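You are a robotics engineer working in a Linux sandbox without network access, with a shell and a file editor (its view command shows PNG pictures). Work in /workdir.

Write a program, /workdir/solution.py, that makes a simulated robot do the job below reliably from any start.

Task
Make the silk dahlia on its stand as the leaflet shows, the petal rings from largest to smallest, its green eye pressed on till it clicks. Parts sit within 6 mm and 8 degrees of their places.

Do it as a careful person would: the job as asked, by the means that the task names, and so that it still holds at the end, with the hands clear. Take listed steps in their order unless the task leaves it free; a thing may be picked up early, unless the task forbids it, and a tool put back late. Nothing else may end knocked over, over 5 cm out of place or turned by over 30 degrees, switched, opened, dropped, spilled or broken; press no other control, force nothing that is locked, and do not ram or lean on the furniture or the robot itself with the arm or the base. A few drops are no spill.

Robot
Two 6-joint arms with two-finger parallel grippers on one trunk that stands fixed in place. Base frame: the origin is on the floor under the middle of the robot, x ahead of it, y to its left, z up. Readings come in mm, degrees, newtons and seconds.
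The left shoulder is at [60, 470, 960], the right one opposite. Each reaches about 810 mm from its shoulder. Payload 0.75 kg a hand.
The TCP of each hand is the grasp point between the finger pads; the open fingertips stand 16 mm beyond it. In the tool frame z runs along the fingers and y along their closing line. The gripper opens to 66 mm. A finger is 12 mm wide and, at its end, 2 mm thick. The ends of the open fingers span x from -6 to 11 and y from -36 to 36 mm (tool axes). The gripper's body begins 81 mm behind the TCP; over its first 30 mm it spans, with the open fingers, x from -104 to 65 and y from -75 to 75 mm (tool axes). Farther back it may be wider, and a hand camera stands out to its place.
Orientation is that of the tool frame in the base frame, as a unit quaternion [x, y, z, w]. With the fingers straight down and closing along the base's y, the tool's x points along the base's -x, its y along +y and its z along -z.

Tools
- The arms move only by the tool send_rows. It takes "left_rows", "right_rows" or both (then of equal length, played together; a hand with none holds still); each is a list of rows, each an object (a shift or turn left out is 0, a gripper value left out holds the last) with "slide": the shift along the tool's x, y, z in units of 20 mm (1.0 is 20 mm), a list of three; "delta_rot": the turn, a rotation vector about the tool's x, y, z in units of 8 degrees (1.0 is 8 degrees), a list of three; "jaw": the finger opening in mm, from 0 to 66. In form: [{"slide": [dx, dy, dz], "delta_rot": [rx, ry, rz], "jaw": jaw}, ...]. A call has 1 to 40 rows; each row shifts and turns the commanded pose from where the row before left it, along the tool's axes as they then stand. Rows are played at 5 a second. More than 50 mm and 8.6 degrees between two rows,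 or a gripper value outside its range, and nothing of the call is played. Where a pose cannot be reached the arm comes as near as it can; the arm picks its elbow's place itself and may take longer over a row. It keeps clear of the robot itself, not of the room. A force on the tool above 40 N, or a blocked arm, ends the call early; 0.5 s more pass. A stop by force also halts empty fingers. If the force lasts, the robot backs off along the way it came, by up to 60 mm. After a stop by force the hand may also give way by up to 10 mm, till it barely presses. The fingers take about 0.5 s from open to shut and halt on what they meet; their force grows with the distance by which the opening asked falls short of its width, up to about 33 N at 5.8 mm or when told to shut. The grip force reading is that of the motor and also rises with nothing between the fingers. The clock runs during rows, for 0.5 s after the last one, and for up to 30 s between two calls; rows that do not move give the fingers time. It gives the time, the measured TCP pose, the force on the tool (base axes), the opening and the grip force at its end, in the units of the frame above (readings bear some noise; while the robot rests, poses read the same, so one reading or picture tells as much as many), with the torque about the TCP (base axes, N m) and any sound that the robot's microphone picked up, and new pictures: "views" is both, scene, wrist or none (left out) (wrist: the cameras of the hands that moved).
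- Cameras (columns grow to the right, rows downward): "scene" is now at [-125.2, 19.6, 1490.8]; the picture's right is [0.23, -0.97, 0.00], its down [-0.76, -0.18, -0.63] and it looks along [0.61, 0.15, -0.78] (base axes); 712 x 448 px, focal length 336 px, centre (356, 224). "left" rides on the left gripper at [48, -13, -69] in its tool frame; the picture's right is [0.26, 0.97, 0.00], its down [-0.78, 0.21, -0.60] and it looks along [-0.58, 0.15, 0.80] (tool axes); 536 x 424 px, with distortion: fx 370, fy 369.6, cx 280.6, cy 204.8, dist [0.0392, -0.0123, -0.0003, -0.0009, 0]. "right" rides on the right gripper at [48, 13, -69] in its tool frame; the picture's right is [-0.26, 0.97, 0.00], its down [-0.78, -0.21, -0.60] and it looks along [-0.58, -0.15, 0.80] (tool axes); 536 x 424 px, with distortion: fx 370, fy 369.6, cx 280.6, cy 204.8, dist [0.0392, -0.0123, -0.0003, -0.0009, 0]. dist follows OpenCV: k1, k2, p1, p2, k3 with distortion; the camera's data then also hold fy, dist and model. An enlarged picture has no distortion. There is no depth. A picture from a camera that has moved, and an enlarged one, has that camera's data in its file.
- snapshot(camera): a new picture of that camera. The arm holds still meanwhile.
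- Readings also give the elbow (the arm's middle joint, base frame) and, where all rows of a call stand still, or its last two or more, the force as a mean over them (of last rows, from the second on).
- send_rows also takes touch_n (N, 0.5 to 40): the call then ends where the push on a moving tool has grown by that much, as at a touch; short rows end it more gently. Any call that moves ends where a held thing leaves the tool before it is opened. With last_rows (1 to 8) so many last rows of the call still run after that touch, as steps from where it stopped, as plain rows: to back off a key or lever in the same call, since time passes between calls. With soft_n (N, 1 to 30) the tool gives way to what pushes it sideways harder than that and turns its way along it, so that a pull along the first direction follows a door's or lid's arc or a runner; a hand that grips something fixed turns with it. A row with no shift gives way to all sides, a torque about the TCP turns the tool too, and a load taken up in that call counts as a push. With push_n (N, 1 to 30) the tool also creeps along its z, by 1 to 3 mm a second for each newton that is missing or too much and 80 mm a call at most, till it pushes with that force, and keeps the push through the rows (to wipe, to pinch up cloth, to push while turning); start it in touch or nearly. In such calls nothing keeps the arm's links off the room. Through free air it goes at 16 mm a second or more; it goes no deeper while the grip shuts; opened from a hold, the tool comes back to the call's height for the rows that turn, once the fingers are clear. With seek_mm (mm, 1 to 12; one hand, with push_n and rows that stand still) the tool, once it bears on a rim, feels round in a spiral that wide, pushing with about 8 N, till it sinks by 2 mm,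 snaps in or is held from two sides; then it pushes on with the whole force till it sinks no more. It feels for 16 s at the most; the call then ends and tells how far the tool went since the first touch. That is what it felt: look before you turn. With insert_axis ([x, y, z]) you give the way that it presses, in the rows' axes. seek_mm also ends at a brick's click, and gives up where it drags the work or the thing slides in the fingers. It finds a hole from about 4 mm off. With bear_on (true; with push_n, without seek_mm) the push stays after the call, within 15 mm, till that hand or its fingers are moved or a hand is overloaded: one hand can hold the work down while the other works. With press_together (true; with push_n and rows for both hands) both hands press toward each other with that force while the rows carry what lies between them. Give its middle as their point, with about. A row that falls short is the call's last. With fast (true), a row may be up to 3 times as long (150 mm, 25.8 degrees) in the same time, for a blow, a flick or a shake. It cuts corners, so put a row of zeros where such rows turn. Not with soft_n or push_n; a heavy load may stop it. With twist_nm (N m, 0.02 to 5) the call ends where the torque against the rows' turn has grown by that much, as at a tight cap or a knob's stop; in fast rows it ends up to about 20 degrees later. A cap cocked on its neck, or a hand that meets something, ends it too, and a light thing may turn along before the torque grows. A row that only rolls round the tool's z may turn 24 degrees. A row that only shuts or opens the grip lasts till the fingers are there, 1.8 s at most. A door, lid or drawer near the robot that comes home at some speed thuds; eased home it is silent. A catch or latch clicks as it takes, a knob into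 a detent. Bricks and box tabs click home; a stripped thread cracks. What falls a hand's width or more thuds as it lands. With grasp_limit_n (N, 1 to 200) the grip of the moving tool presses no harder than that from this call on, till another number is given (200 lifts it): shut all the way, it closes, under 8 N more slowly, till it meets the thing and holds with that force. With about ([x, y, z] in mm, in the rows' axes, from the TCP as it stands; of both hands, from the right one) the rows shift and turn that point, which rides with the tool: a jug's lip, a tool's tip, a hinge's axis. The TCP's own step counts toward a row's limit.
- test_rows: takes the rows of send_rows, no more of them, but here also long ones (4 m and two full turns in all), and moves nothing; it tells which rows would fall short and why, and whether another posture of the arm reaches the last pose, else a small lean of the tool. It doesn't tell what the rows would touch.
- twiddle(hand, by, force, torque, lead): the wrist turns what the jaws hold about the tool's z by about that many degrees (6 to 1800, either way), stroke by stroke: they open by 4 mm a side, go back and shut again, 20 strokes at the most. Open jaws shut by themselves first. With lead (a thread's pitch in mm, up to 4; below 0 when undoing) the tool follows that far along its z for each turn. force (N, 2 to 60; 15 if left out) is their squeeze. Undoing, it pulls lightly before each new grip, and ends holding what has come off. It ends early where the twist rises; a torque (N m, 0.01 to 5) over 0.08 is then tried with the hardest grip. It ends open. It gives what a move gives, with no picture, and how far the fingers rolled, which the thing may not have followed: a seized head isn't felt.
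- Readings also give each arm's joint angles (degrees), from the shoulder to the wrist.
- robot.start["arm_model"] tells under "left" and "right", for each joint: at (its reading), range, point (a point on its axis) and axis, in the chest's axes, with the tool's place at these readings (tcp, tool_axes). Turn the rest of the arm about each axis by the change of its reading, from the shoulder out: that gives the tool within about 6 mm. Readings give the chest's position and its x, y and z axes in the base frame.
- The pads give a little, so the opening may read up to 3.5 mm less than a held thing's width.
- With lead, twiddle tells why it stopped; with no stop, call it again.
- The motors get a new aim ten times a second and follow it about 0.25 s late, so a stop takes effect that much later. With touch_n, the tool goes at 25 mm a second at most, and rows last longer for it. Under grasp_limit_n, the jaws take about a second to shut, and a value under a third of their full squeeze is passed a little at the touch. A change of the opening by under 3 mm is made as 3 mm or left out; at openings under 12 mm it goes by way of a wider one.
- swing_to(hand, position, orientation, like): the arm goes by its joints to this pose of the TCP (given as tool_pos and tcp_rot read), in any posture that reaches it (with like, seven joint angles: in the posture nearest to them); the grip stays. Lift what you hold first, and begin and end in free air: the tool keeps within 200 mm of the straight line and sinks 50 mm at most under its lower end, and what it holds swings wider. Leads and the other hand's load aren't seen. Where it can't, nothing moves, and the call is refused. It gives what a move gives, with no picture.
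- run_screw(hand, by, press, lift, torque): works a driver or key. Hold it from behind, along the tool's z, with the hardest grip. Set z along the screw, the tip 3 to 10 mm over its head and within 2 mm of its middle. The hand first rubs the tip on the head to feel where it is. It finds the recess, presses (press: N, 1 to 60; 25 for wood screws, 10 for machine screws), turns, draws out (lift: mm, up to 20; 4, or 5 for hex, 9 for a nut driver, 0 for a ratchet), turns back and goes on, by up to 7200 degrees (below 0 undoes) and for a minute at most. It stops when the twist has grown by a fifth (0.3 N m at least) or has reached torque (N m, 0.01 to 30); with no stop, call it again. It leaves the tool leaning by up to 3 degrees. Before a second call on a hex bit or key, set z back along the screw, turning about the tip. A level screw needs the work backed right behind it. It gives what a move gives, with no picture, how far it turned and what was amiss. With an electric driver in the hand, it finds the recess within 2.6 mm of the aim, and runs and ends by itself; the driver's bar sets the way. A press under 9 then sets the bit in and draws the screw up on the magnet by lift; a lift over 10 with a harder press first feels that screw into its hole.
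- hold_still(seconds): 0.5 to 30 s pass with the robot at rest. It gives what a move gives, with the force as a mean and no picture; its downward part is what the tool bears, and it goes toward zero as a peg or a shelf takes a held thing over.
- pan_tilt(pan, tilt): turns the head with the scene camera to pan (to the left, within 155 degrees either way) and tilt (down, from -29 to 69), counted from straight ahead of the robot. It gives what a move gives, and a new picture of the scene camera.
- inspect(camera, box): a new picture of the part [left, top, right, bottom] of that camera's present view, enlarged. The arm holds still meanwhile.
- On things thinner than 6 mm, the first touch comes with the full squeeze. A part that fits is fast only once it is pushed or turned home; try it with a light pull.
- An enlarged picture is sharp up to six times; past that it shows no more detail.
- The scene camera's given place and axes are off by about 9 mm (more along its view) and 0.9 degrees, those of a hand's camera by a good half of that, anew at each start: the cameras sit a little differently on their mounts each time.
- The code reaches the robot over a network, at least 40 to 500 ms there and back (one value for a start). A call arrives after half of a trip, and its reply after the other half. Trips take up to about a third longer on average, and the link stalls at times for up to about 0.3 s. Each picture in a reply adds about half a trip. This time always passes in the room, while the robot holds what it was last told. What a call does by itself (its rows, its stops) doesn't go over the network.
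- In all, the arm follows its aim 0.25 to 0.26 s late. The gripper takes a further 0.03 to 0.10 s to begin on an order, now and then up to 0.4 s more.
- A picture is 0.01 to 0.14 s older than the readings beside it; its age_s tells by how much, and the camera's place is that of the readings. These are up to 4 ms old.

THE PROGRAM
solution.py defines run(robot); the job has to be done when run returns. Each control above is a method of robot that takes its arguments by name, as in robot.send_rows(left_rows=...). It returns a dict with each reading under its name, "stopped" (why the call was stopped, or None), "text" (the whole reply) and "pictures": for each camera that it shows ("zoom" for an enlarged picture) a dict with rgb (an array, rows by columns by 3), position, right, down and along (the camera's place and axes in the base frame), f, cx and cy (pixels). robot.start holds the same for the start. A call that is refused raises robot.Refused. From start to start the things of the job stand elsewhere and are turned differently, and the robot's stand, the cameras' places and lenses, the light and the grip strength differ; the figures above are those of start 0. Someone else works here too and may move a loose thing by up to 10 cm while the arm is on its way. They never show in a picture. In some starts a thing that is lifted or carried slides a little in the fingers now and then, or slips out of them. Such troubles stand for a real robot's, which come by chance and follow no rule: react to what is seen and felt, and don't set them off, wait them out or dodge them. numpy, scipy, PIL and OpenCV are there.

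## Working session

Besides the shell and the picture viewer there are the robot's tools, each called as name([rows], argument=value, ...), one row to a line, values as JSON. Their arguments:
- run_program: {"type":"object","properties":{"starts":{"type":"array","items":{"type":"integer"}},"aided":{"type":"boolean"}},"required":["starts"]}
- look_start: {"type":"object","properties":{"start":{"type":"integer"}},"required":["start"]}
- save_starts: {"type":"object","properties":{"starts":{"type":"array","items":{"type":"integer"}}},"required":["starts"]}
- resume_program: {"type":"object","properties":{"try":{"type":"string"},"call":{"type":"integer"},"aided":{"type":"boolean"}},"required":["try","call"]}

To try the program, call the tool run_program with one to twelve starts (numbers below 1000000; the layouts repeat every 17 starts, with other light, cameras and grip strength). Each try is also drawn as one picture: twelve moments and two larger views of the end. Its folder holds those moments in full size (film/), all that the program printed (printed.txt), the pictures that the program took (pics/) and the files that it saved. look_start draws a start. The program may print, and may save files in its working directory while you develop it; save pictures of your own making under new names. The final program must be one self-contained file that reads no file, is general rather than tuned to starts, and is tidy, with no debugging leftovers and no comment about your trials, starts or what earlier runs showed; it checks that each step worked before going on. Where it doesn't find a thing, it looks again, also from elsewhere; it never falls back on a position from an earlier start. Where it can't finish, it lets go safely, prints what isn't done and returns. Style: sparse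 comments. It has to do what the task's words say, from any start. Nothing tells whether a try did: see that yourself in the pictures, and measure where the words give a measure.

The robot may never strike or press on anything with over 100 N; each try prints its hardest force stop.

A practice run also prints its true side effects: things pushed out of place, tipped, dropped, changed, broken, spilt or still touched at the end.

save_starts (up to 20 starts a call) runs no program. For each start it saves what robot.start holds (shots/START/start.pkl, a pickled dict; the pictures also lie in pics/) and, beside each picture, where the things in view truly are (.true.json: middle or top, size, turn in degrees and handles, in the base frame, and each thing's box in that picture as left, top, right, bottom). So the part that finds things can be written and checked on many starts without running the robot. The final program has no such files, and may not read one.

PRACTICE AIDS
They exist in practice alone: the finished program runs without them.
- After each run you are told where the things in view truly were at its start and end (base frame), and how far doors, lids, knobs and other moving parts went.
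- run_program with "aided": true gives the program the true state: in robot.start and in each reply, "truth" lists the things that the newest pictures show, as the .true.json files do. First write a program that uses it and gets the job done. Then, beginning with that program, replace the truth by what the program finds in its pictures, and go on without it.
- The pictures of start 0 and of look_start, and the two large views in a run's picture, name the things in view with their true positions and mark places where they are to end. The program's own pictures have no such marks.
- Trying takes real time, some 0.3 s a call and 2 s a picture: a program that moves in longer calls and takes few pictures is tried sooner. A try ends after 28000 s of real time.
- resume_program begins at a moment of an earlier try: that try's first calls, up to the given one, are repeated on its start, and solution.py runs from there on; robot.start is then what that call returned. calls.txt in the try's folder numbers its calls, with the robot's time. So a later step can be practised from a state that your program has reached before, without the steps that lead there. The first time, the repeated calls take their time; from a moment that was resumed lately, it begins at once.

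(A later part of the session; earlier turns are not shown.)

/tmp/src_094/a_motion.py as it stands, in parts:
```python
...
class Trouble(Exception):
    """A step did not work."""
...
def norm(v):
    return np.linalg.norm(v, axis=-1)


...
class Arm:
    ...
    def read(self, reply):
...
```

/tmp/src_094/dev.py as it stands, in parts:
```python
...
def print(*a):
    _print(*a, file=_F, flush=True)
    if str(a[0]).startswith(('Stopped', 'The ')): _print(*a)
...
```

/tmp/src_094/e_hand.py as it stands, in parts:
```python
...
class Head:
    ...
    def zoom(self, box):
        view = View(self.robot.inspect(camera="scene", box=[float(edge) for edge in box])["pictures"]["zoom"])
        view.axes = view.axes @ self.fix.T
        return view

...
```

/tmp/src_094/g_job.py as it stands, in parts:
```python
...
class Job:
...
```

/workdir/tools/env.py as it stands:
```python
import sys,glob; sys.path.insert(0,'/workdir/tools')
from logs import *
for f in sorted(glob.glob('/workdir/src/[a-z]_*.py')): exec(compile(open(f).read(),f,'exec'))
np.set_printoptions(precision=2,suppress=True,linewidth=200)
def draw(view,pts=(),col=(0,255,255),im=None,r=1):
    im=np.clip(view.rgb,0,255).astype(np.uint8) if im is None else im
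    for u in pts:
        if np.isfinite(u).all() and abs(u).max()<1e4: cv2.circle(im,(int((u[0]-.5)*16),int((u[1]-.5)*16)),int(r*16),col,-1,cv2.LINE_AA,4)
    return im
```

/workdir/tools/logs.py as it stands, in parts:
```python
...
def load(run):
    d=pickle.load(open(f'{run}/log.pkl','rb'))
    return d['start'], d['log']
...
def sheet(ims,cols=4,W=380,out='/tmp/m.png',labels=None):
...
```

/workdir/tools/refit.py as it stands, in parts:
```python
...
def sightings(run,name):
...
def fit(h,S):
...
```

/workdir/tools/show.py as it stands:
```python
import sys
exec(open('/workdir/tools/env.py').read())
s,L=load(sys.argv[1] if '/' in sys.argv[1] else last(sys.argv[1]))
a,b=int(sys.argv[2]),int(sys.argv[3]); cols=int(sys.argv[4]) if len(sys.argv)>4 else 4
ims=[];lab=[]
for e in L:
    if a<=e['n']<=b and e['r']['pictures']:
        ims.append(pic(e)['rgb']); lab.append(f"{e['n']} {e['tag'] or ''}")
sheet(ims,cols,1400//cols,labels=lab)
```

View /tmp/m.png

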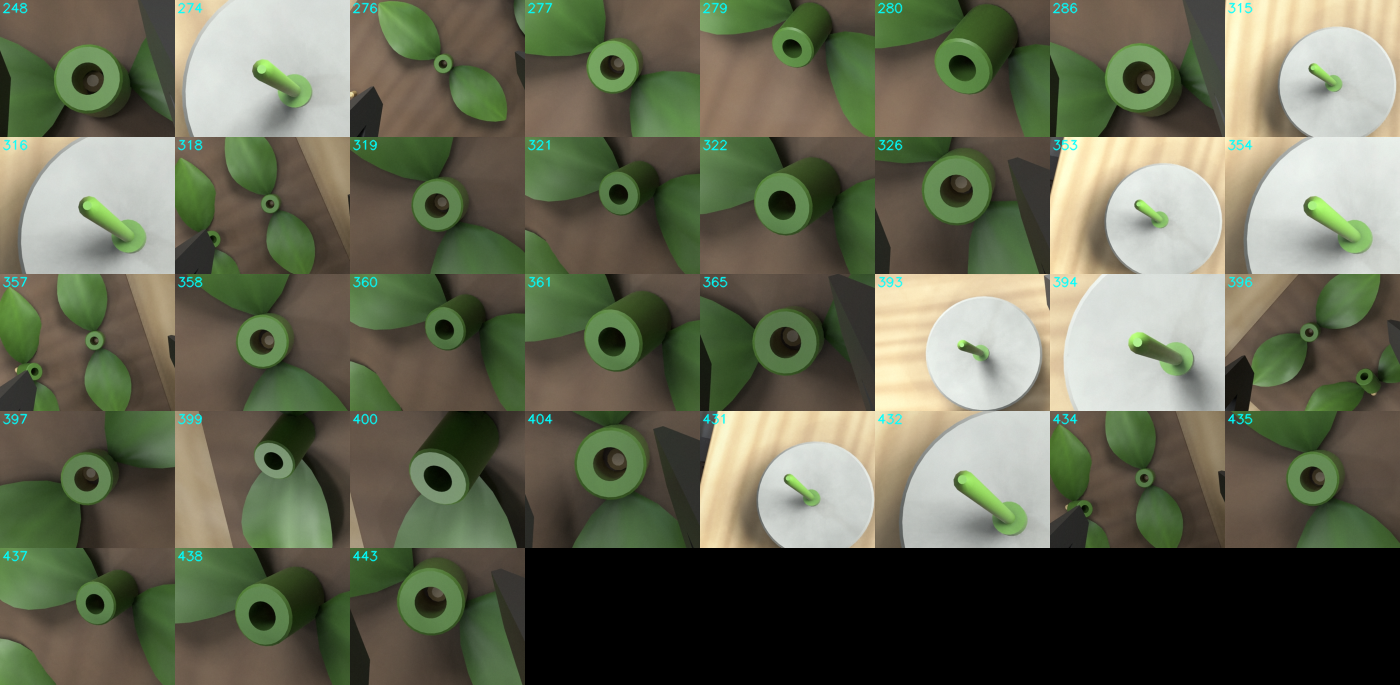

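```bash
cd /workdir && grep -n "def find_fingertips" -A48 src/*.py | cut -d- -f3- ; grep -n "def fingertip\|def finger_" src/*.py; grep -n "def reach_for" -A26 src/*.py | cut -d- -f3-; ls runs/095_start287/pics | sed -n 1,140p | tr '\n' ' '
```

```text
src/e_hand.py:87:    def find_fingertips(self):
        def finger_lines(view, tip, axis):
            return np.vstack([hull_lines(view, finger_corners(view.jaw, side) + tip, 4, 0.7) for side in (-1, 1)])

        views = []
        for jaw in (60, 16):
            self.send([], jaw, rest=4)
            ends = np.vstack([finger_corners(jaw, side)[:4] for side in (-1, 1)]) + self.tip
            view = self.look(self.p + ends @ self.R.T, 10)
            view.eye, view.axes, view.jaw = self.seat[0], self.seat[1], self.width
            views.append(view)
        self.grip(60)
        tip, _, share = fit_shape(views, finger_lines, self.tip, UP, (20, 12, 6, 3, 2), (3, 0.01))
        print('tip', self.hand, tip, share)  # dev
        if share > 0.33 and norm(tip - self.tip) < 5:
            self.tip = tip


def viewing_poses(hand, target, posts, count):
    """Unlike postures from which the hand's camera sees the target."""
    rng = np.random.default_rng(0)
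    R = np.array([leaning(UP, heading(rng.uniform(0, 360)), rng.uniform(0, 50)) for _ in range(1500)])
    R = turn(rng.normal(0, 6, (len(R), 3))) @ R
    ray = unit(unit(hand.tip - hand.seat[0]) + rng.uniform(-0.1, 0.1, (len(R), 3)) + [0.12, 0, 0.08])
    p = target - np.einsum("nij,nj->ni", R, hand.seat[0] + ray * rng.uniform(135, 210, (len(R), 1)))
    q, cost = rate_poses(hand, p, R, posts, OPEN_FINGERS)
    q = q[(cost < 2.5) & (np.einsum("nj,nj->n", R[:, 2], ray) < -0.78)]
    weighted = q * [3, 2, 1.5, 1.5, 1.5, 0.5]
    chosen = [np.argmin(norm(weighted - np.median(weighted, 0)))]
    while len(chosen) < count:
        chosen.append(np.argmax(norm(weighted[:, None] - weighted[chosen]).min(1)))
    order = [chosen.pop(0)]
    while chosen:
        order.append(chosen.pop(np.argmin(norm(q[chosen] - q[order[-1]]))))
    return q[order]


def finger_cloud(width):
    """Points along both fingers, from the middle of the fingertips."""
    corners = np.array([finger_corners(width, side) for side in (-1, 1)])
    return np.linspace(corners[:, :4], corners[:, :4] + 2.5 * (corners[:, 4:] - corners[:, :4]), 7).reshape(-1, 3)


class Head:
    """The scene camera."""

    def __init__(self, robot):
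        self.robot = robot
        self.whole = View(robot.pan_tilt(pan=0, tilt=50)["pictures"]["scene"])
src/e_hand.py:3:def finger_corners(width, side):
src/e_hand.py:88:        def finger_lines(view, tip, axis):
src/e_hand.py:124:def finger_cloud(width):
src/a_motion.py:268:    def reach_for(self, goal, point, clear, way):
        """Line up at a clear height and creep to the goal; gives by how much the point stays short."""
        self.lower(goal, point, [clear + 4, clear + 1], way)
        self.hover(goal, point, clear, 0.9, way)
        free = self.lower(goal, point, np.linspace(clear, 0, int(clear / 3.5) + 2)[1:], way, 0.7)
        for _ in range(4):
            if free and ((goal - self.at(point)) @ way > 0.7 or self.aside(goal, point, way) > 1.2):
                free = self.lower(goal, point, [0], way, 0.7)
        return (goal - self.at(point)) @ way

    def sink(self, goal, point, depth):
        """Go down past the goal in small steps; False if the load lands there."""
        for _ in range(9):
            height = (self.at(point) - goal)[2]
            if height < -depth or not self.lower(goal, point, [height - 2.5], within=0.9 if height > 1 else 5):
                break
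        return (self.at(point) - goal)[2] < -depth

    def unload(self):
        """Take the push off the tool, so that it doesn't jump when it comes free."""
        if self.force[2] > 4:
            self.follow([self.q])

    def aside(self, goal, point, way=-UP):
        return norm(across(goal - self.at(point), way))

    def at(self, point):
000_left.json 000_left.png 000_right.json 000_right.png 000_scene.json 000_scene.png 003_scene.json 003_scene.png 005_zoom.json 005_zoom.png 006_zoom.json 006_zoom.png 007_zoom.json 007_zoom.png 008_zoom.json 008_zoom.png 009_zoom.json 009_zoom.png 010_zoom.json 010_zoom.png 011_zoom.json 011_zoom.png 012_zoom.json 012_zoom.png 015_zoom.json 015_zoom.png 016_zoom.json 016_zoom.png 019_zoom.json 019_zoom.png 020_zoom.json 020_zoom.png 022_zoom.json 022_zoom.png 023_zoom.json 023_zoom.png 026_zoom.json 026_zoom.png 027_zoom.json 027_zoom.png 030_zoom.json 030_zoom.png 031_zoom.json 031_zoom.png 033_zoom.json 033_zoom.png 034_zoom.json 034_zoom.png 037_zoom.json 037_zoom.png 038_zoom.json 038_zoom.png 041_zoom.json 041_zoom.png 042_zoom.json 042_zoom.png 044_zoom.json 044_zoom.png 045_zoom.json 045_zoom.png 048_zoom.json 048_zoom.png 049_zoom.json 049_zoom.png 053_zoom.json 053_zoom.png 054_zoom.json 054_zoom.png 058_zoom.json 058_zoom.png 060_zoom.json 060_zoom.png 066_zoom.json 066_zoom.png 067_zoom.json 067_zoom.png 070_zoom.json 070_zoom.png 071_zoom.json 071_zoom.png 073_zoom.json 073_zoom.png 074_zoom.json 074_zoom.png 077_zoom.json 077_zoom.png 078_zoom.json 078_zoom.png 080_zoom.json 080_zoom.png 081_zoom.json 081_zoom.png 084_zoom.json 084_zoom.png 085_zoom.json 085_zoom.png 089_zoom.json 089_zoom.png 090_zoom.json 090_zoom.png 093_zoom.json 093_zoom.png 094_zoom.json 094_zoom.png 096_zoom.json 096_zoom.png 097_zoom.json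 097_zoom.png 1004_zoom.json 1004_zoom.png 1005_zoom.json 1005_zoom.png 1006_zoom.json 1006_zoom.png 1007_zoom.json 1007_zoom.png 1008_zoom.json 1008_zoom.png 1009_zoom.json 1009_zoom.png 100_zoom.json 100_zoom.png 1010_zoom.json 1010_zoom.png 1011_zoom.json 1011_zoom.png 1013_zoom.json 1013_zoom.png 1015_zoom.json 1015_zoom.png 1016_zoom.json 1016_zoom.png 1018_zoom.json 1018_zoom.png 1019_zoom.json 1019_zoom.png 101_zoom.json 101_zoom.png 1021_zoom.json 1021_zoom.png 
```

```bash
cd /workdir && cat src/dev.py; cat build.sh; ls tools
```

```text
import pickle as _pickle, traceback as _tb, time as _time
class Spy:
    def __init__(s, robot):
        s._r = robot; s.start = robot.start; s.Refused = robot.Refused; s.log = []; s.tag = None; s.n = 0; s.truth = {}
        s.t = 0
    def __getattr__(s, name):
        f = getattr(s._r, name)
        def call(**k):
            s.n += 1
            r = f(**k)
            e = {a: b for a, b in r.items() if a not in ('pictures', 'arm_model')}
            e['pictures'] = {c: {**{a: b for a, b in p.items() if a != 'rgb'}, 'png': cv2.imencode('.jpg', p['rgb'][..., ::-1], [cv2.IMWRITE_JPEG_QUALITY, 96, cv2.IMWRITE_JPEG_SAMPLING_FACTOR, cv2.IMWRITE_JPEG_SAMPLING_FACTOR_444])[1]} for c, p in (r.get('pictures') or {}).items()}
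            s.t = r.get('t', s.t)
            if r.get('heard'): print('  [%d] HEARD' % s.n, r['heard'])
            if r.get('stopped'): print('  [%d] STOP' % s.n, r['stopped'])
            s.log.append(dict(n=s.n, call=name, args=k, tag=s.tag, r=e))
            return r
        return call
    def save(s):
        _pickle.dump(dict(start=s.start, log=s.log), open('log.pkl', 'wb'))
np.set_printoptions(precision=2, suppress=True, linewidth=200)
_F = open('notes.txt', 'w')
_print = print
def print(*a):
    _print(*a, file=_F, flush=True)
    if str(a[0]).startswith(('Stopped', 'The ')): _print(*a)
def note(*a): print('  [%d]' % SPY.n, *a)
_run = run
def run(robot):
    global SPY
    SPY = Spy(robot)
    try:
        _run(SPY)
    except Exception:
        print(_tb.format_exc()); _print(_tb.format_exc()[-300:])
    SPY.save()
    print('END calls', SPY.n, 'cpu', round(_time.process_time()))
_fs = find_shape
def find_shape(view, guess, axes, shape, *a, **k):
    out = _fs(view, guess, axes, shape, *a, **k)
    if 'SPY' in globals() and shape.__name__ != 'eye_lines':
        SPY.log[-1].setdefault('shape', []).append((shape.__name__, view.eye, view.axes, guess, axes, [x for x in a if not callable(x)], out))
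    return out
_fb = find_bore
def find_bore(view, *a):
    out = _fb(view, *a)
    if 'SPY' in globals(): SPY.log[-1].setdefault('bore', []).append((view.eye, view.axes, a, out))
    return out
_run2 = run
def run(robot):
    import resource
    _run2(robot)
    print('rss', resource.getrusage(resource.RUSAGE_SELF).ru_maxrss // 1024)
#!/bin/bash
# dev build: build.sh [run part]
cd /workdir; cat src/[a-y]_*.py "$@" src/dev.py > solution.py; python3 -m py_compile solution.py
bores.py
cal.py
chk_bores.py
chk_survey.py
collars.py
deep.py
drop.py
drops.py
elb.py
ends.py
env.py
expose.py
fake.py
flip.py
forces.py
gather.py
glare.py
grips.py
jumps.py
kin.py
leafdata.py
logs.py
mont.py
ontop.py
p.sh
perch.py
pics.py
pinch.py
plot.py
recov.py
refit.py
show.py
spans.py
stale.py
stub.py
sub.py
surv.py
surveys.py
t.sh
test2.py
test3.py
test4.py
tips.py
tr.py
under.py
yaws.py
```

```bash
cd /workdir && cat > /tmp/hook_c1.py <<'EOF'

TRIES = 2
_put_on = Job.put_on
def put_on(self, part):
    if part is not self.parts[0]: raise Trouble('enough')
    return _put_on(self, part)
Job.put_on = put_on
EOF
./build.sh /tmp/hook_c1.py; sed -n 1,86p src/e_hand.py; python3 - <<'EOF'
import sys; sys.path.insert(0,'/workdir/tools')
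from logs import *
run='/workdir/runs/095_start287'
ims=[];lab=[]
for f in sorted(glob.glob(run+'/pics/*zoom.png'),key=lambda f:int(f.split('/')[-1].split('_')[0])):
    n=int(f.split('/')[-1].split('_')[0])
    if 56<=n<=61 or 108<=n<=120:
        im=cv2.imread(f); ims.append(im[...,::-1]); lab.append(n); print(n, im.shape)
sheet(ims,4,350,labels=lab)
EOF
```

```text
def finger_corners(width, side):
    """One finger, from the middle of the fingertips: its end, and a section 18 mm farther back."""
    y = width / 2 + 0.05
    corners = [(5, y, 0), (-5, y, 0), (-5, y + 1.6, 0), (5, y + 1.6, 0),
               (7.9, y + 2.05, -18), (-11.9, y + 2.05, -18), (-11.9, y + 10.85, -18), (7.9, y + 10.85, -18)]
    return np.array(corners) * [1, side, 1]


class Hand(Arm):
    """An arm with its camera."""

    def __init__(self, robot, hand):
        super().__init__(robot, hand)
        first = View(robot.start["pictures"][hand])
        self.lens = first.f, first.middle, first.size
        self.mount = np.array([47.8, -12.64 * self.side, -69.45]), Rotation.from_matrix(first.axes @ self.R).as_matrix()
        self.bias = first.eye - self.p - self.R @ self.mount[0]
        self.tip = np.array([3.3, 0.0, 17.5])
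        self.load = self.held = self.view = None
        self.forget()

    def forget(self):
        self.seat, self.sightings = self.mount, []
        self.correct(np.zeros(6))

    def release(self, jaw):
        self.unload()
        self.load = None
        self.grip(jaw)

    def parking(self):
        """Out of the way; with a load farther from the shoulder."""
        return PARK + [0, 25, -25, 0, 0, 0] if self.load else PARK

    def before_camera(self, distance):
        """A point that the camera sees just above the fingertips."""
        return self.seat[0] + unit(self.tip - self.seat[0] + [8, 0, 0]) * distance

    def load_balls(self):
        if self.load is None:
            return OPEN_FINGERS
        top, axis = self.held
        if self.load.name == "stem":
            return np.array([[*(top - axis * depth), 7] for depth in range(0, 179, 22)])
        end = top - axis * self.load.length
        return np.c_[np.vstack([circle(end, axis, self.load.size / 2 * k, 12) for k in (0.05, 0.5, 1)]), np.full(36, 3)]

    def camera(self):
        return Camera(self.p + self.R @ self.seat[0], self.seat[1] @ self.R.T, *self.lens)

    def look(self, points, border=0.0):
        box = self.camera().box(points, border)
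        view = View(self.robot.inspect(camera=self.hand, box=box)["pictures"]["zoom"])
        R = Rotation.from_matrix(view.axes.T @ self.mount[1]).as_matrix()
        view.bias = view.eye - R @ self.mount[0] - self.told[0]
        self.locate(view.eye - R @ self.mount[0], R)
        camera = self.camera()
        view.eye, view.axes, self.view = camera.eye, camera.axes, view
        return view

    def fit_errors(self, seen):
        """Fit the joints' offsets and the camera's seat to all sightings of one point; gives its place and scatter."""
        self.sightings.append((self.motors, self.view.axes @ (seen - self.view.eye)))
        motors, point = (np.array(column) for column in zip(*self.sightings))
        spread = np.array([0.01, 0.5, 0.5, 3, 2, 3, 4, 4, 5, 0.6, 0.6, 0.6, 1])
        ray, far = unit(point), norm(point) / 150

        def places(x):
            p, R = self.fk(motors + x[:6])
            axes = R @ (self.mount[1] @ turn(x[9:12])).T
            seen = p + R @ (self.mount[0] + x[6:9]) + np.einsum("nij,nj->ni", axes, point * (1 + x[12] / 100 * far[:, None]))
            return seen, axes

        def errors(x):
            seen, axes = places(x)
            miss = np.einsum("nji,nj->ni", axes, seen - x[13:])
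            return np.r_[across(miss, ray).ravel() / 0.2, np.sum(miss * ray, 1) / (0.5 * far ** 2), x[:13] / spread]

        x = np.r_[np.zeros(13), places(np.zeros(13))[0][0]]
        x = least_squares(errors, least_squares(errors, x).x, loss="soft_l1").x
        self.seat = self.mount[0] + x[6:9], self.mount[1] @ turn(x[9:12])
        self.correct(x[:6])
        return x[13:], 0.2 * np.sort(norm(errors(x)[:3 * len(point)].reshape(-1, 3)))[-2:][0]

58 (421, 536, 3)
60 (421, 536, 3)
108 (421, 536, 3)
110 (421, 536, 3)
115 (421, 536, 3)
116 (421, 536, 3)
118 (421, 536, 3)
119 (421, 536, 3)
```

run_program(starts=[287], aided=true)

```text
start 287: the program ran to its end; ended at 598 s after 351 calls; force stops 0; side effects: none; picture: runs/096_start287/film.png
truly, at the start (base frame, mm): flower stand middle [380.0, 71.0, 760.0], turned 163.0 degrees; dahlia stem middle [562.0, -280.0, 837.0], turned -89.0 degrees; dahlia leaf collar middle [522.0, -162.0, 757.0], turned -89.0 degrees; dahlia leaf collar middle [589.0, -162.0, 757.0], turned -89.0 degrees; dahlia calyx middle [438.0, -98.0, 754.0], turned 44.0 degrees; petal ring middle [510.0, 406.0, 754.0], turned -5.0 degrees; petal ring middle [347.0, 308.0, 758.0], turned -96.0 degrees; petal ring middle [307.0, 464.0, 760.0], turned 43.0 degrees; petal ring middle [517.0, 267.0, 758.0], turned -109.0 degrees; petal ring middle [355.0, -89.0, 762.0], turned 89.0 degrees; petal ring middle [384.0, -311.0, 760.0], turned 25.0 degrees; stamen crown middle [487.0, -279.0, 755.0], turned 152.0 degrees; flower eye middle [388.0, -243.0, 755.0], turned -38.0 degrees; dahlia trimmings board middle [474.0, -203.0, 757.0], turned -89.0 degrees; dahlia parts board middle [443.0, 397.0, 747.0], turned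 -90.0 degrees
truly, at the end (base frame, mm): flower stand middle [380.0, 71.0, 760.0], turned 163.0 degrees; dahlia stem middle [379.0, 71.0, 835.0], turned 101.0 degrees; dahlia leaf collar middle [529.0, -162.0, 759.0], turned -85.0 degrees; dahlia leaf collar middle [380.0, 71.0, 811.0], turned 17.0 degrees; dahlia calyx middle [438.0, -98.0, 754.0], turned 44.0 degrees; petal ring middle [510.0, 406.0, 754.0], turned -5.0 degrees; petal ring middle [347.0, 308.0, 758.0], turned -96.0 degrees; petal ring middle [307.0, 464.0, 760.0], turned 43.0 degrees; petal ring middle [517.0, 267.0, 758.0], turned -109.0 degrees; petal ring middle [355.0, -89.0, 762.0], turned 89.0 degrees; petal ring middle [384.0, -311.0, 760.0], turned 25.0 degrees; stamen crown middle [487.0, -279.0, 755.0], turned 152.0 degrees; flower eye middle [388.0, -244.0, 755.0], turned -38.0 degrees; dahlia parts board middle [443.0, 397.0, 747.0], turned -90.0 degrees
Stopped, as enough. Not in place: second leaf collar, calyx, 124 mm ring, 110 mm ring, 96 mm ring, 82 mm ring, 62 mm ring, 48 mm ring, stamen crown, eye.
```

View /tmp/m.png

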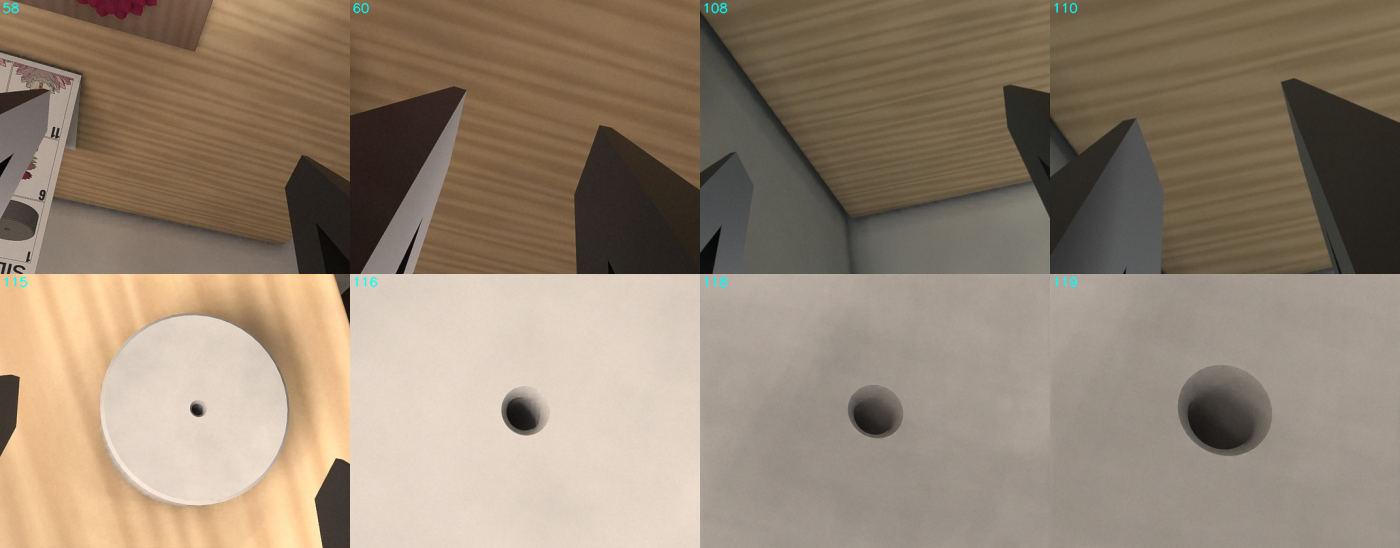

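```bash
cd /workdir; cat runs/096_start287/notes.txt | cut -c1-200; echo; grep -h "^tip" runs/0[89]*/notes.txt | awk '{print}' | sed 's/[][]/ /g' | python3 -c "
import sys,numpy as np
d={'left':[],'right':[]}
for l in sys.stdin:
    p=l.split(); d[p[1]].append([float(x) for x in p[2:6]])
for k,v in d.items():
    v=np.array(v); print(k,len(v),'med',np.median(v,0).round(2),'sd',v.std(0).round(2),'min',v.min(0),'max',v.max(0))
    print(np.percentile(v,[2,10,90,98],0).round(2))
"
```

```text
== survey []
== calibrate ['left']
  [47] calibrated left 124 mm ring 11 [-0.   -0.07 -0.17  0.17  1.48  0.86] scatter 0.24
tip left [ 2.72 -0.22 17.57] 0.49800796812749004
== calibrate ['right']
  [88] calibrated right 62 mm ring 11 [-0.   -0.22  0.03  0.25 -0.24  3.53] scatter 0.16
tip right [ 7.03  0.52 10.82] 0.608
== align []
  [98]    sight stand's hole [377.35  71.83 781.45] share 0.76
  [101]    sight stand's hole [376.87  71.91 781.04] share 0.79
  [104]    sight stand's hole [376.94  72.01 781.44] share 0.69
  [108]    sight stand's hole [381.52  71.38 778.69] share 0.75
  [111]    sight stand's hole [381.37  71.56 779.69] share 0.62
  [114]    sight stand's hole [380.51  71.52 779.5 ] share 0.65
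  [125] stand again [-0.02 -0.02  0.  ]
  [125] waists [0.17 0.29] 781.3193087103463 781.1890019386279
== set_stem []
  [149] stem [ 0.11 -0.59 -2.78]
  [151] stem in hand [18.9   0.21 -4.66] 3.9
  [153] stem in hand [18.58  0.34 -4.05] 3.5
  [155] stem in hand [19.09  0.62 -5.23] 3.5
  [158]    sight stand's hole [378.24  68.54 772.88] share 0.50
  [163]    sight stand's hole [378.79  72.59 779.97] share 0.69
  [164] foot [-0.98  2.89  0.  ] angle 92
  [166] stem in hand [18.79  0.52 -4.64] 3.5
  [169]    sight stand's hole [379.38  72.66 779.83] share 0.75
  [174]    sight stand's hole [378.65  73.29 781.41] share 0.69
  [175] foot [ 0.33 -0.98  0.  ] angle 96
  [194] planted [  0.24   0.3  -30.18] [0.3 0.8 1.9]
  [201] tip [  2.65  -1.16 143.17]
  [204]    sight stem's tip [381.59  72.18 925.24] share 0.76
== put_on ['first leaf collar']
  [212]    view [ 4.12 -3.91  0.81] tilt 0 16 mark 0.97
  [215]    view [ 4.29 -3.92  1.  ] tilt 1 69 mark 0.95
  [227] at [-0.52  0.33 -0.77] up 0.2 [-1.6 -1.1  1.7] tilt 0 lean 41
  [228] TROUBLE the first leaf collar is not in the fingers
  [245] SURVEY second leaf collar [ 582.94 -154.05  766.  ] [ 526.39 -155.02  766.  ]
  [250]    view [ 4.62 -3.93  1.24] tilt 2 13 mark 0.96
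  [253]    view [ 4.81 -4.03  1.13] tilt 1 58 mark 1.00
  [263] at [-0.64  0.4  -0.66] up 0.4 [ 0.1 -0.5  2.6] tilt 0 lean 23
  [265] in hand [7.98 0.81 7.92] moved 1.8 turned 0.0 lean 22.8 side 0.0 seen 22.5 0.3 mark 0.88 11.3
  [265]    covered 9.6 reached 12.6
  [267] in hand [7.96 0.82 7.93] moved 0.0 turned 1.5 lean 21.3 side 0.0 seen 19.3 1.5 mark 0.83 11.3
  [270] in hand [8.05 0.84 7.78] moved 0.2 turned 1.1 lean 20.3 side 0.5 seen 18.1 3.4 mark 0.57 11.3
  [276] in hand [8.02 0.83 7.83] moved 0.1 turned 0.0 lean 20.3 side 0.5 seen 19.1 3.3 mark 0.67 11.3
  [287] MISS [2.57 2.49 0.43] [4.4 6.5 9. ]
  [295] in hand [7.87 0.84 7.71] moved 0.2 turned 0.0 lean 20.3 side 0.5 seen 19.5 3.2 mark 0.72 11.3
  [301] in hand [7.89 0.85 7.68] moved 0.0 turned 0.0 lean 20.3 side 0.5 seen 19.2 2.9 mark 0.66 11.3
  [320] down [ -0.63  -2.52 -42.16] [2.6 5.6 1.7] share 0.93
  [326] top first leaf collar dz 0.0 miss 0.2 share 0.51
== put_on ['second leaf collar']
  [326] TROUBLE enough
  [343] TROUBLE enough
Stopped, as enough. Not in place: second leaf collar, calyx, 124 mm ring, 110 mm ring, 96 mm ring, 82 mm ring, 62 mm ring, 48 mm ring, stamen crown, eye.
END calls 351 cpu 56
rss 509

left 89 med [ 3.05  0.2  17.55  0.59] sd [0.38 0.34 0.51 0.07] min [ 2.58       -0.57       16.27        0.40178571] max [ 4.74  1.   18.79  0.8 ]
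[[ 2.63 -0.46 16.39  0.46]
 [ 2.77 -0.22 16.9   0.53]
 [ 3.5   0.62 18.12  0.67]
 [ 4.28  0.94 18.54  0.75]]
right 89 med [ 2.91 -0.22 17.54  0.59] sd [0.58 0.3  0.82 0.06] min [ 1.66       -1.16       10.82        0.42857143] max [ 7.03        0.52       18.61        0.74900398]
[[ 2.14 -0.71 16.43  0.48]
 [ 2.44 -0.52 17.01  0.51]
 [ 3.37  0.25 18.    0.65]
 [ 3.68  0.43 18.3   0.71]]
```

```bash
cd /workdir && cat tools/refit.py | head -50; echo ----; cat tools/logs.py; echo ----; cat tools/tips.py | head -30; grep -n "def fit_shape" -A42 src/*.py | cut -d- -f3-
```

```text
exec(open('/workdir/tools/env.py').read())
import types,re
def sightings(run,name):
    s,L=load(run); t=open(run+'/notes.txt').read()
    n=[int(m[1]) for m in re.finditer(r'\[(\d+)\] calibrated '+name,t)][-1]
    h=Hand(types.SimpleNamespace(start=s),name); out=[]
    k=n-1; E=[]
    while L[k]['call']!='inspect' or L[k]['args']['camera']==name:
        E.append(L[k]); k-=1
        if len(E)>45: break
    E=E[::-1]
    for i,e in enumerate(E):
        if e['call']=='send_rows' and name+'_rows' in e['args']: h.read(e['r'])
        if e['call']=='inspect' and 'bore' in e and (i+1==len(E) or E[i+1]['call']!='inspect'):
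            eye,axes,a,(poses,mark)=e['bore'][-1]
            p=e['r']['pictures']['zoom']; A=np.array([p['right'],p['down'],p['along']])
            R=Rotation.from_matrix(A.T@h.mount[1]).as_matrix(); h.locate(np.array(p['position'])-R@h.mount[0],R)
            if mark>0.6: out.append((h.motors,axes@(poses[0][0]-eye),mark))
    fing=[e for e in L[n:n+7] if e['call']=='inspect'][:2]
    return h,out[-11:],fing
def fit(h,S):
    motors,point=(np.array(c) for c in list(zip(*S))[:2])
    spread=np.array([0.01,0.5,0.5,3,2,3,4,4,5,0.6,0.6,0.6,1]); ray,far=unit(point),norm(point)/150
    def places(x):
        p,R=h.fk(motors+x[:6]); axes=R@(h.mount[1]@turn(x[9:12])).T
        return p+R@(h.mount[0]+x[6:9])+np.einsum("nij,nj->ni",axes,point*(1+x[12]/100*far[:,None])),axes
    def errors(x):
        seen,axes=places(x); miss=np.einsum("nji,nj->ni",axes,seen-x[13:])
        return np.r_[across(miss,ray).ravel()/0.2,np.sum(miss*ray,1)/(0.5*far**2),x[:13]/spread]
    x=np.r_[np.zeros(13),places(np.zeros(13))[0][0]]
    r=least_squares(errors,least_squares(errors,x).x,loss='soft_l1')
    return r.x,np.sqrt(np.diag(np.linalg.inv(r.jac.T@r.jac))),errors(r.x)
if __name__=='__main__':
  for run in sys.argv[1:]:
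    h,S,f=sightings(run,'left'); x,sd,e=fit(h,S); n=len(S)
    print(run,n,'\n x ',x,'\n sd',sd,'\n lat',norm(e[:3*n].reshape(-1,3))*.2,'\n dep',e[3*n:4*n],'\n dist',np.array([norm(s[1]) for s in S]))
----
import pickle, cv2, glob, numpy as np
def load(run):
    d=pickle.load(open(f'{run}/log.pkl','rb'))
    return d['start'], d['log']
def pic(e,cam=None):
    ps=e['r']['pictures']; p=dict(ps[cam] if cam else next(iter(ps.values())))
    p['rgb']=np.ascontiguousarray(cv2.imdecode(p['png'],1)[...,::-1]); return p
def last(start='*'): return sorted(glob.glob(f'runs/*_start{start}'))[-1]
def sheet(ims,cols=4,W=380,out='/tmp/m.png',labels=None):
    ims=[cv2.resize(m,(W,int(m.shape[0]*W/m.shape[1])),interpolation=cv2.INTER_AREA) for m in ims]
    H=max(m.shape[0] for m in ims); rows=(len(ims)+cols-1)//cols
    o=np.zeros((rows*H,cols*W,3),np.uint8)
    for i,m in enumerate(ims):
        if m.ndim==2: m=np.dstack([m]*3)
        o[(i//cols)*H:(i//cols)*H+m.shape[0],(i%cols)*W:(i%cols+1)*W]=m
        if labels: cv2.putText(o,str(labels[i]),((i%cols)*W+2,(i//cols)*H+12),0,.42,(0,255,255),1,cv2.LINE_AA)
    cv2.imwrite(out,o[...,::-1])
def plot(panels,out='/tmp/m.png',W=1400,H=300):
    ims=[]
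    for x,Y,name in panels:
        im=np.full((H,W,3),255,np.uint8); x=np.array(x,float); Y=np.array(Y,float).reshape(len(x),-1); lo,hi=Y.min(),Y.max()
        X=(40+(x-x.min())/np.ptp(x)*(W-50)).astype(int)
        for v in np.linspace(lo,hi,7):
            y=int(H-10-(v-lo)/(hi-lo)*(H-20)); cv2.line(im,(40,y),(W,y),(220,220,220)); cv2.putText(im,'%.1f'%v,(0,y+4),0,.4,(0,0,0))
        for k in range(0,len(x),max(1,len(x)//14)): cv2.putText(im,'%g'%x[k],(X[k],H-2),0,.4,(0,0,0))
        for k,c in zip(range(Y.shape[1]),[(0,0,255),(0,160,0),(255,0,0),(0,160,220),(200,0,200),(0,0,0)]):
            P=np.c_[X,(H-10-(Y[:,k]-lo)/(hi-lo)*(H-20)).astype(int)]
            cv2.polylines(im,[P],False,c,1,cv2.LINE_AA)
            for p in P: cv2.circle(im,tuple(map(int,p)),2,c,-1)
        cv2.putText(im,name,(60,14),0,.5,(0,0,0)); ims.append(im)
    cv2.imwrite(out,np.vstack(ims))
----
exec(open('/workdir/tools/env.py').read())
def dataset(pattern,name='tip_lines'):
    D=[]
    for run in sorted(glob.glob(pattern)):
        try: s,L=load(run)
        except Exception: continue
        for e in L:
            for nm,eye,axes,guess,ax,a,out in e.get('shape',[]):
                if nm==name: D.append(dict(run=run[5:],n=e['n'],e=e,eye=eye,axes=axes,guess=guess,ax=ax,a=a,out=out))
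    return D
def view_of(d):
    v=View(pic(d['e'])); v.eye,v.axes=d['eye'],d['axes']; return v
def show(d,out,shape=None,h=6):
    v=view_of(d); im=np.clip(v.rgb*min(2.5,110/v.rgb.mean()),0,255).astype(np.uint8)
    top,axis,_=out
    draw(v,line_outline(v,(shape or tip_lines)(v,top,axis))[0][::2],im=im,r=.7)
    c=np.clip(v.project(top),0,v.size).astype(int); h=int(min(210,v.scale(top)*h))
    return cv2.getRectSubPix(im,(2*h,2*h),tuple(map(float,c)))
src/c_view.py:102:def fit_shape(views, shape, top, axis, reaches, doubt=(10, 5)):
    """Shift and tilt shape(view, top, axis) onto the edges; also gives the share of it that lies on one.

    The doubt about the given pose is in mm and degrees."""
    first = top, axis
    for reach in reaches:
        marks = []
        for view in views:
            lines = shape(view, top, axis)
            pixels, normals = line_outline(view, lines)
            offset, strength = view.edges(pixels, normals, reach)
            good = strength > 1.0
            found = pixels + normals * offset[:, None]
            marks.append((view, lines.mean(1)[good] - top, found[good], normals[good], len(good)))
        sides = np.array(cross_axes(axis))

        def misses(x):
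            R = turn(x[3:] @ sides)
            return np.concatenate([np.sum((view.project(top + x[:3] + points @ R.T) - pixels) * normals, 1)
                                   for view, points, pixels, normals, _ in marks])

        def errors(x):
            miss = misses(x) / max(0.6, reach / 6)
            return np.r_[np.sign(miss) * np.sqrt(np.log1p(miss ** 2)), (top + x[:3] - first[0]) / doubt[0],
                         np.degrees(turn(x[3:] @ sides) @ axis - first[1]) / doubt[1]]

        x = least_squares(errors, np.zeros(5), max_nfev=15, xtol=1e-4, ftol=1e-4).x
        share = np.sum(np.abs(misses(x)) < 1.3) / sum(mark[4] for mark in marks)
        top, axis = top + x[:3], turn(x[3:] @ sides) @ axis
    return top, axis, share
```

```bash
cd /workdir && python3 tools/show.py runs/096_start287 48 88 8; grep -h "calibrated" runs/0[89]*/notes.txt | awk '{print $3,$4,$5}' | sort | uniq -c; grep -h -A1 "calibrated right 62" runs/0[789]*/notes.txt | grep tip
```

```text
     29 left 110 mm
     38 left 124 mm
     21 left 82 mm
      4 left 96 mm
      2 right 48 mm
     36 right 62 mm
      3 right calyx 10
     51 right calyx 11
tip right [ 3.15 -0.39 17.19] 0.5849802371541502
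tip right [ 2.89 -0.38 17.59] 0.549407114624506
tip right [ 2.96 -0.32 16.85] 0.5573122529644269
tip right [ 3.   -0.69 16.84] 0.4901185770750988
tip right [ 2.95 -0.69 17.1 ] 0.5568627450980392
tip right [ 3.51 -0.09 17.42] 0.5590551181102362
tip right [ 2.74 -0.66 17.26] 0.5098814229249012
tip right [ 2.97 -0.19 17.96] 0.5265306122448979
tip right [ 2.66  0.04 18.09] 0.5810276679841897
tip right [ 2.65 -0.85 17.67] 0.45849802371541504
tip right [ 2.94 -0.44 17.33] 0.5219123505976095
tip right [ 2.86 -0.26 17.83] 0.5020408163265306
tip right [ 2.55 -0.31 17.61] 0.5396825396825397
tip right [ 2.79 -0.41 17.16] 0.5177865612648221
tip right [ 2.73 -0.35 18.56] 0.5102040816326531
tip right [ 2.79 -0.02 17.9 ] 0.5691699604743083
tip right [ 2.98 -0.38 17.05] 0.5258964143426295
tip right [ 2.86  0.11 17.63] 0.6305220883534136
tip right [ 2.95 -0.1  17.66] 0.6680161943319838
tip right [ 2.58 -0.07 18.3 ] 0.508
tip right [ 2.75  0.27 17.81] 0.611764705882353
tip right [ 2.47 -0.68 17.8 ] 0.47410358565737054
tip right [ 2.66  0.14 17.67] 0.5686274509803921
tip right [ 3.45 -0.05 17.02] 0.5674603174603174
tip right [ 3.11 -0.41 17.3 ] 0.5357142857142857
tip right [ 2.4 -0.2 18.3] 0.6104417670682731
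tip right [ 2.74 -0.31 17.35] 0.6266666666666667
tip right [ 3.48 -0.62 17.44] 0.5943775100401606
tip right [ 1.97 -0.62 16.99] 0.6072874493927125
tip right [ 2.89 -0.28 17.3 ] 0.5476190476190477
tip right [ 2.73 -0.59 17.75] 0.5476190476190477
tip right [ 2.91 -0.34 17.06] 0.5595238095238095
tip right [ 3.23 -0.29 16.76] 0.5836575875486382
tip right [ 2.79 -0.5  17.37] 0.6184738955823293
tip right [ 3.27 -0.38 16.61] 0.6459143968871596
tip right [ 2.69 -0.25 16.65] 0.6104417670682731
tip right [ 2.91 -1.16 17.48] 0.6377952755905512
tip right [ 2.92  0.   18.13] 0.6048387096774194
tip right [ 3.07 -0.08 17.08] 0.6374501992031872
tip right [ 2.99 -0.22 17.37] 0.5638766519823789
tip right [ 1.66 -0.49 17.63] 0.49794238683127573
tip right [ 2.19  0.18 17.25] 0.5502008032128514
tip right [ 2.45 -0.3  17.08] 0.611764705882353
tip right [ 2.84  0.2  17.17] 0.5568627450980392
tip right [ 2.75 -0.62 17.09] 0.50199203187251
tip right [ 3.41 -0.32 17.56] 0.6396396396396397
tip right [ 3.95  0.3  16.56] 0.42857142857142855
tip right [ 3.13 -0.3  17.43] 0.5502008032128514
tip right [ 3.6   0.27 16.02] 0.6153846153846154
tip right [ 7.03  0.52 10.82] 0.608
```

```bash
cd /workdir && cat > /tmp/seat.py <<'EOF'
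exec(open('/workdir/tools/refit.py').read().split("if __name__")[0])
np.set_printoptions(precision=2,suppress=True,linewidth=200)
for run in sys.argv[1:]:
  for name in ('left','right'):
    h,S,f=sightings(run,name); x,sd,e=fit(h,S); n=len(S)
    print(run,name,n,'\n x ',x,'\n sd',sd,'\n lat',norm(e[:3*n].reshape(-1,3))*.2,'\n dep',e[3*n:4*n],'\n dist',np.array([norm(s[1]) for s in S]))
EOF
python3 /tmp/seat.py runs/096_start287 runs/094_start280
```

```text
runs/096_start287 left 11 
 x  [  0.    -0.07  -0.17   0.17   1.48   0.86   0.63   1.97   0.27  -0.08   0.19   0.     0.83 506.98 407.37 759.78] 
 sd [0.01 0.35 0.1  0.05 0.04 0.68 1.08 1.29 0.88 0.38 0.34 0.59 0.38 0.62 0.23 2.  ] 
 lat [0.1  0.18 0.26 0.08 0.1  0.24 0.14 0.15 0.07 0.1  0.08] 
 dep [ 0.15 -0.05 -0.31  0.37  0.08  0.41 -0.57 -0.04 -0.74  0.19  0.11] 
 dist [172.01 164.69 172.6  181.97 183.22 179.53 161.32 153.75 172.46 195.33 191.29]
runs/096_start287 right 11 
 x  [ -0.    -0.22   0.03   0.25  -0.24   3.53  13.81   2.54 -13.96   0.09  -0.17  -0.06   0.36 356.27 -88.23 757.8 ] 
 sd [0.01 0.43 0.13 0.03 0.05 0.65 1.01 1.01 0.67 0.22 0.26 0.6  0.34 0.51 0.54 2.75] 
 lat [0.12 0.13 0.05 0.16 0.05 0.12 0.37 0.14 0.15 0.12 0.04] 
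 dep [ 0.09  0.04  0.19  0.16 -0.08 -0.15 -0.48  0.09  0.27  0.56 -1.19] 
 dist [175.04 197.13 209.14 181.12 225.   215.23 221.92 218.99 194.58 226.1  202.54]
runs/094_start280 left 11 
 x  [  0.     0.23  -0.02  -2.37   0.46  -1.61  -7.17   0.44   1.44  -0.15   0.77   0.05   0.66 417.08 167.34 754.63] 
 sd [0.01 0.36 0.11 0.03 0.04 0.67 0.88 0.75 0.64 0.22 0.31 0.59 0.33 0.48 0.42 2.24] 
 lat [0.07 0.05 0.1  0.11 0.05 0.13 0.08 0.05 0.19 0.13 0.09] 
 dep [-0.15 -0.51  0.36 -0.26  0.12 -0.05  0.1   0.05  0.15 -0.25  0.21] 
 dist [139.96 166.15 168.09 174.42 154.22 177.53 131.61 188.46 170.87 161.94 185.04]
runs/094_start280 right 11 
 x  [  -0.      0.37    0.45    0.7    -0.93   -0.3    -8.15   -3.51    6.5     0.33    0.44   -0.02    0.55  438.71 -158.9   755.71] 
 sd [0.01 0.42 0.12 0.03 0.04 0.69 0.53 0.7  0.72 0.21 0.17 0.59 0.31 0.6  0.52 2.66] 
 lat [0.12 0.03 0.2  0.17 0.15 0.04 0.15 0.09 0.07 0.27 0.19] 
 dep [-0.26  0.03 -0.01  0.29  0.17  0.06 -0.01  0.27  0.   -0.24 -0.52] 
 dist [145.94 131.57 187.66 189.32 200.35 192.73 134.81 188.77 185.28 167.35 166.66]
```

View /tmp/m.png

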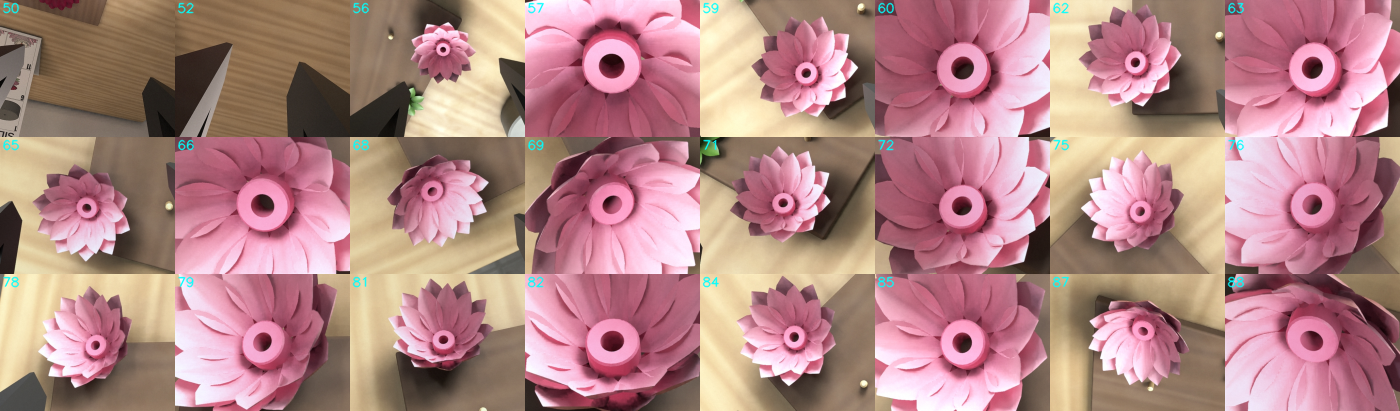

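```bash
cd /workdir && grep -n "^class Arm" -A75 src/a_motion.py | cut -d- -f2- | head -120; python3 - <<'EOF'
import sys; sys.path.insert(0,'/workdir/tools')
from logs import *
np.set_printoptions(precision=2,suppress=True,linewidth=200)
for run in ['096_start287','094_start280','094_start281','094_start282']:
    s,L=load('/workdir/runs/'+run)
    for h in ('left','right'):
        m=s['arm_model'][h]; J=m['joints'] if 'joints' in m else None
        A=np.array(m['tool_axes']); 
        P=np.array([j['point'] for j in J]) if J else None
        print(run,h,(np.array(m['tcp'])-P[-2])@A.T,(np.array(m['tcp'])-P[-1])@A.T, s['pictures'][h]['f'], s['pictures'][h]['cx'], s['pictures'][h]['cy'])
EOF
```

```text
78:class Arm:
    """Kinematics, and moves that allow for the sag and friction of the joints."""

    LOW = np.array([-170, -100, 24, -168, -100, -170.0])  # a nearly straight elbow could bend the wrong way
    HIGH = np.array([170, 67, 170, 168, 120, 170.0])

    def __init__(self, robot, hand):
        self.robot, self.hand = robot, hand
        model = robot.start["arm_model"][hand]
        points = np.array(model["point"]) + robot.start["chest position"]
        tcp = np.array(model["tcp"]) + robot.start["chest position"]
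        self.shoulder = points[1]
        self.links = norm(np.diff([points[1], points[3], points[5], tcp], axis=0))
        self.crook = np.degrees(np.arctan2(60, 300))
        self.signs = np.array([-1, 1, 1, -1, 1, -1] if hand == "left" else [1] * 6)
        self.side = 1 if hand == "left" else -1
        self.zero, self.aim, self.bias, self.offset = np.zeros(6), np.zeros(6), np.zeros(3), np.zeros(3)
        self.read(robot.start)
        self.fix, self.way, self.heard_click = np.zeros((6, 2)), np.zeros(6), False
        self.aim = self.q + self.slack(self.q)[0]
        self.doubt = np.tile(np.diag([0.3, 0.15]) ** 2, (6, 1, 1))

    def read(self, reply):
        name = self.hand + "_"
        self.reply = reply
        self.width = reply[name + "gripper_width"]
        self.force = np.array(reply[name + "contact_force"], float)
        self.motors = np.array(reply[name + "joint angles"])[[0, 1, 3, 4, 5, 6]] * self.signs
        self.told = np.array(reply[name + "tool_pos"], float), Rotation.from_quat(reply[name + "tcp_rot"]).as_matrix()
        self.locate(self.told[0] + self.bias, self.told[1])

    def locate(self, p, R):
        """The true pose from one that the motors give."""
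        self.motors = self.ik(p + self.offset, R, self.motors)
        self.correct(self.zero)

    def correct(self, zero, shift=0.0):
        """Set the joints' offsets, and shift the whole arm."""
        self.aim, self.zero = self.aim + zero - self.zero, zero
        self.shoulder, self.offset = self.shoulder + shift, self.offset + shift
        self.q = self.motors + self.zero
        self.p, self.R = self.fk(self.q)

    def chain(self, q):
        """Elbow, wrist, TCP and tool axes."""
        q = np.asarray(q, float)
        out = heading(q[..., 0])
        upper, fore = np.radians(q[..., 1:2] + self.crook), np.radians(q[..., 1:2] + q[..., 2:3])
        elbow = self.shoulder + self.links[0] * (out * np.sin(upper) + UP * np.cos(upper))
        wrist = elbow + self.links[1] * (out * np.sin(fore) + UP * np.cos(fore))
        R = self.forearm(q[..., 0], q[..., 1] + q[..., 2])
        R = R @ Rotation.from_euler("ZYZ", q[..., 3:], degrees=True).as_matrix()
        return elbow, wrist, wrist + self.links[2] * R[..., 2], R

    @staticmethod
    def forearm(waist, slope):
        return Rotation.from_euler("ZY", np.stack([waist, slope], -1), degrees=True).as_matrix()

    def fk(self, q):
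        return self.chain(q)[2:]

    def ik(self, p, R, near=None):
        """Joint angles, elbow up; out of reach the elbow comes out straight."""
        a, b, c = self.links
        w = p - c * R[..., 2] - self.shoulder
        far = np.minimum(norm(w), a + b - 1e-6)
        waist = np.degrees(np.arctan2(w[..., 1], w[..., 0]))
        slope = np.degrees(np.arctan2(norm(w[..., :2]), w[..., 2]))
        upper = slope - np.degrees(np.arccos(np.clip((a * a + far * far - b * b) / (2 * a * far), -1, 1)))
        fore = slope + np.degrees(np.arccos(np.clip((b * b + far * far - a * a) / (2 * b * far), -1, 1)))
        M = np.swapaxes(self.forearm(waist, fore), -1, -2) @ R
        wrist = np.degrees([np.arctan2(M[..., 1, 2], M[..., 0, 2]), np.arccos(np.clip(M[..., 2, 2], -1, 1)),
                            np.arctan2(M[..., 2, 1], -M[..., 2, 0])])
        q = np.stack([waist, upper - self.crook, fore - upper + self.crook, *wrist], -1)
        if near is None:
            return qTraceback (most recent call last):
  File "<stdin>", line 10, in <module>
TypeError: 'NoneType' object is not subscriptable
```

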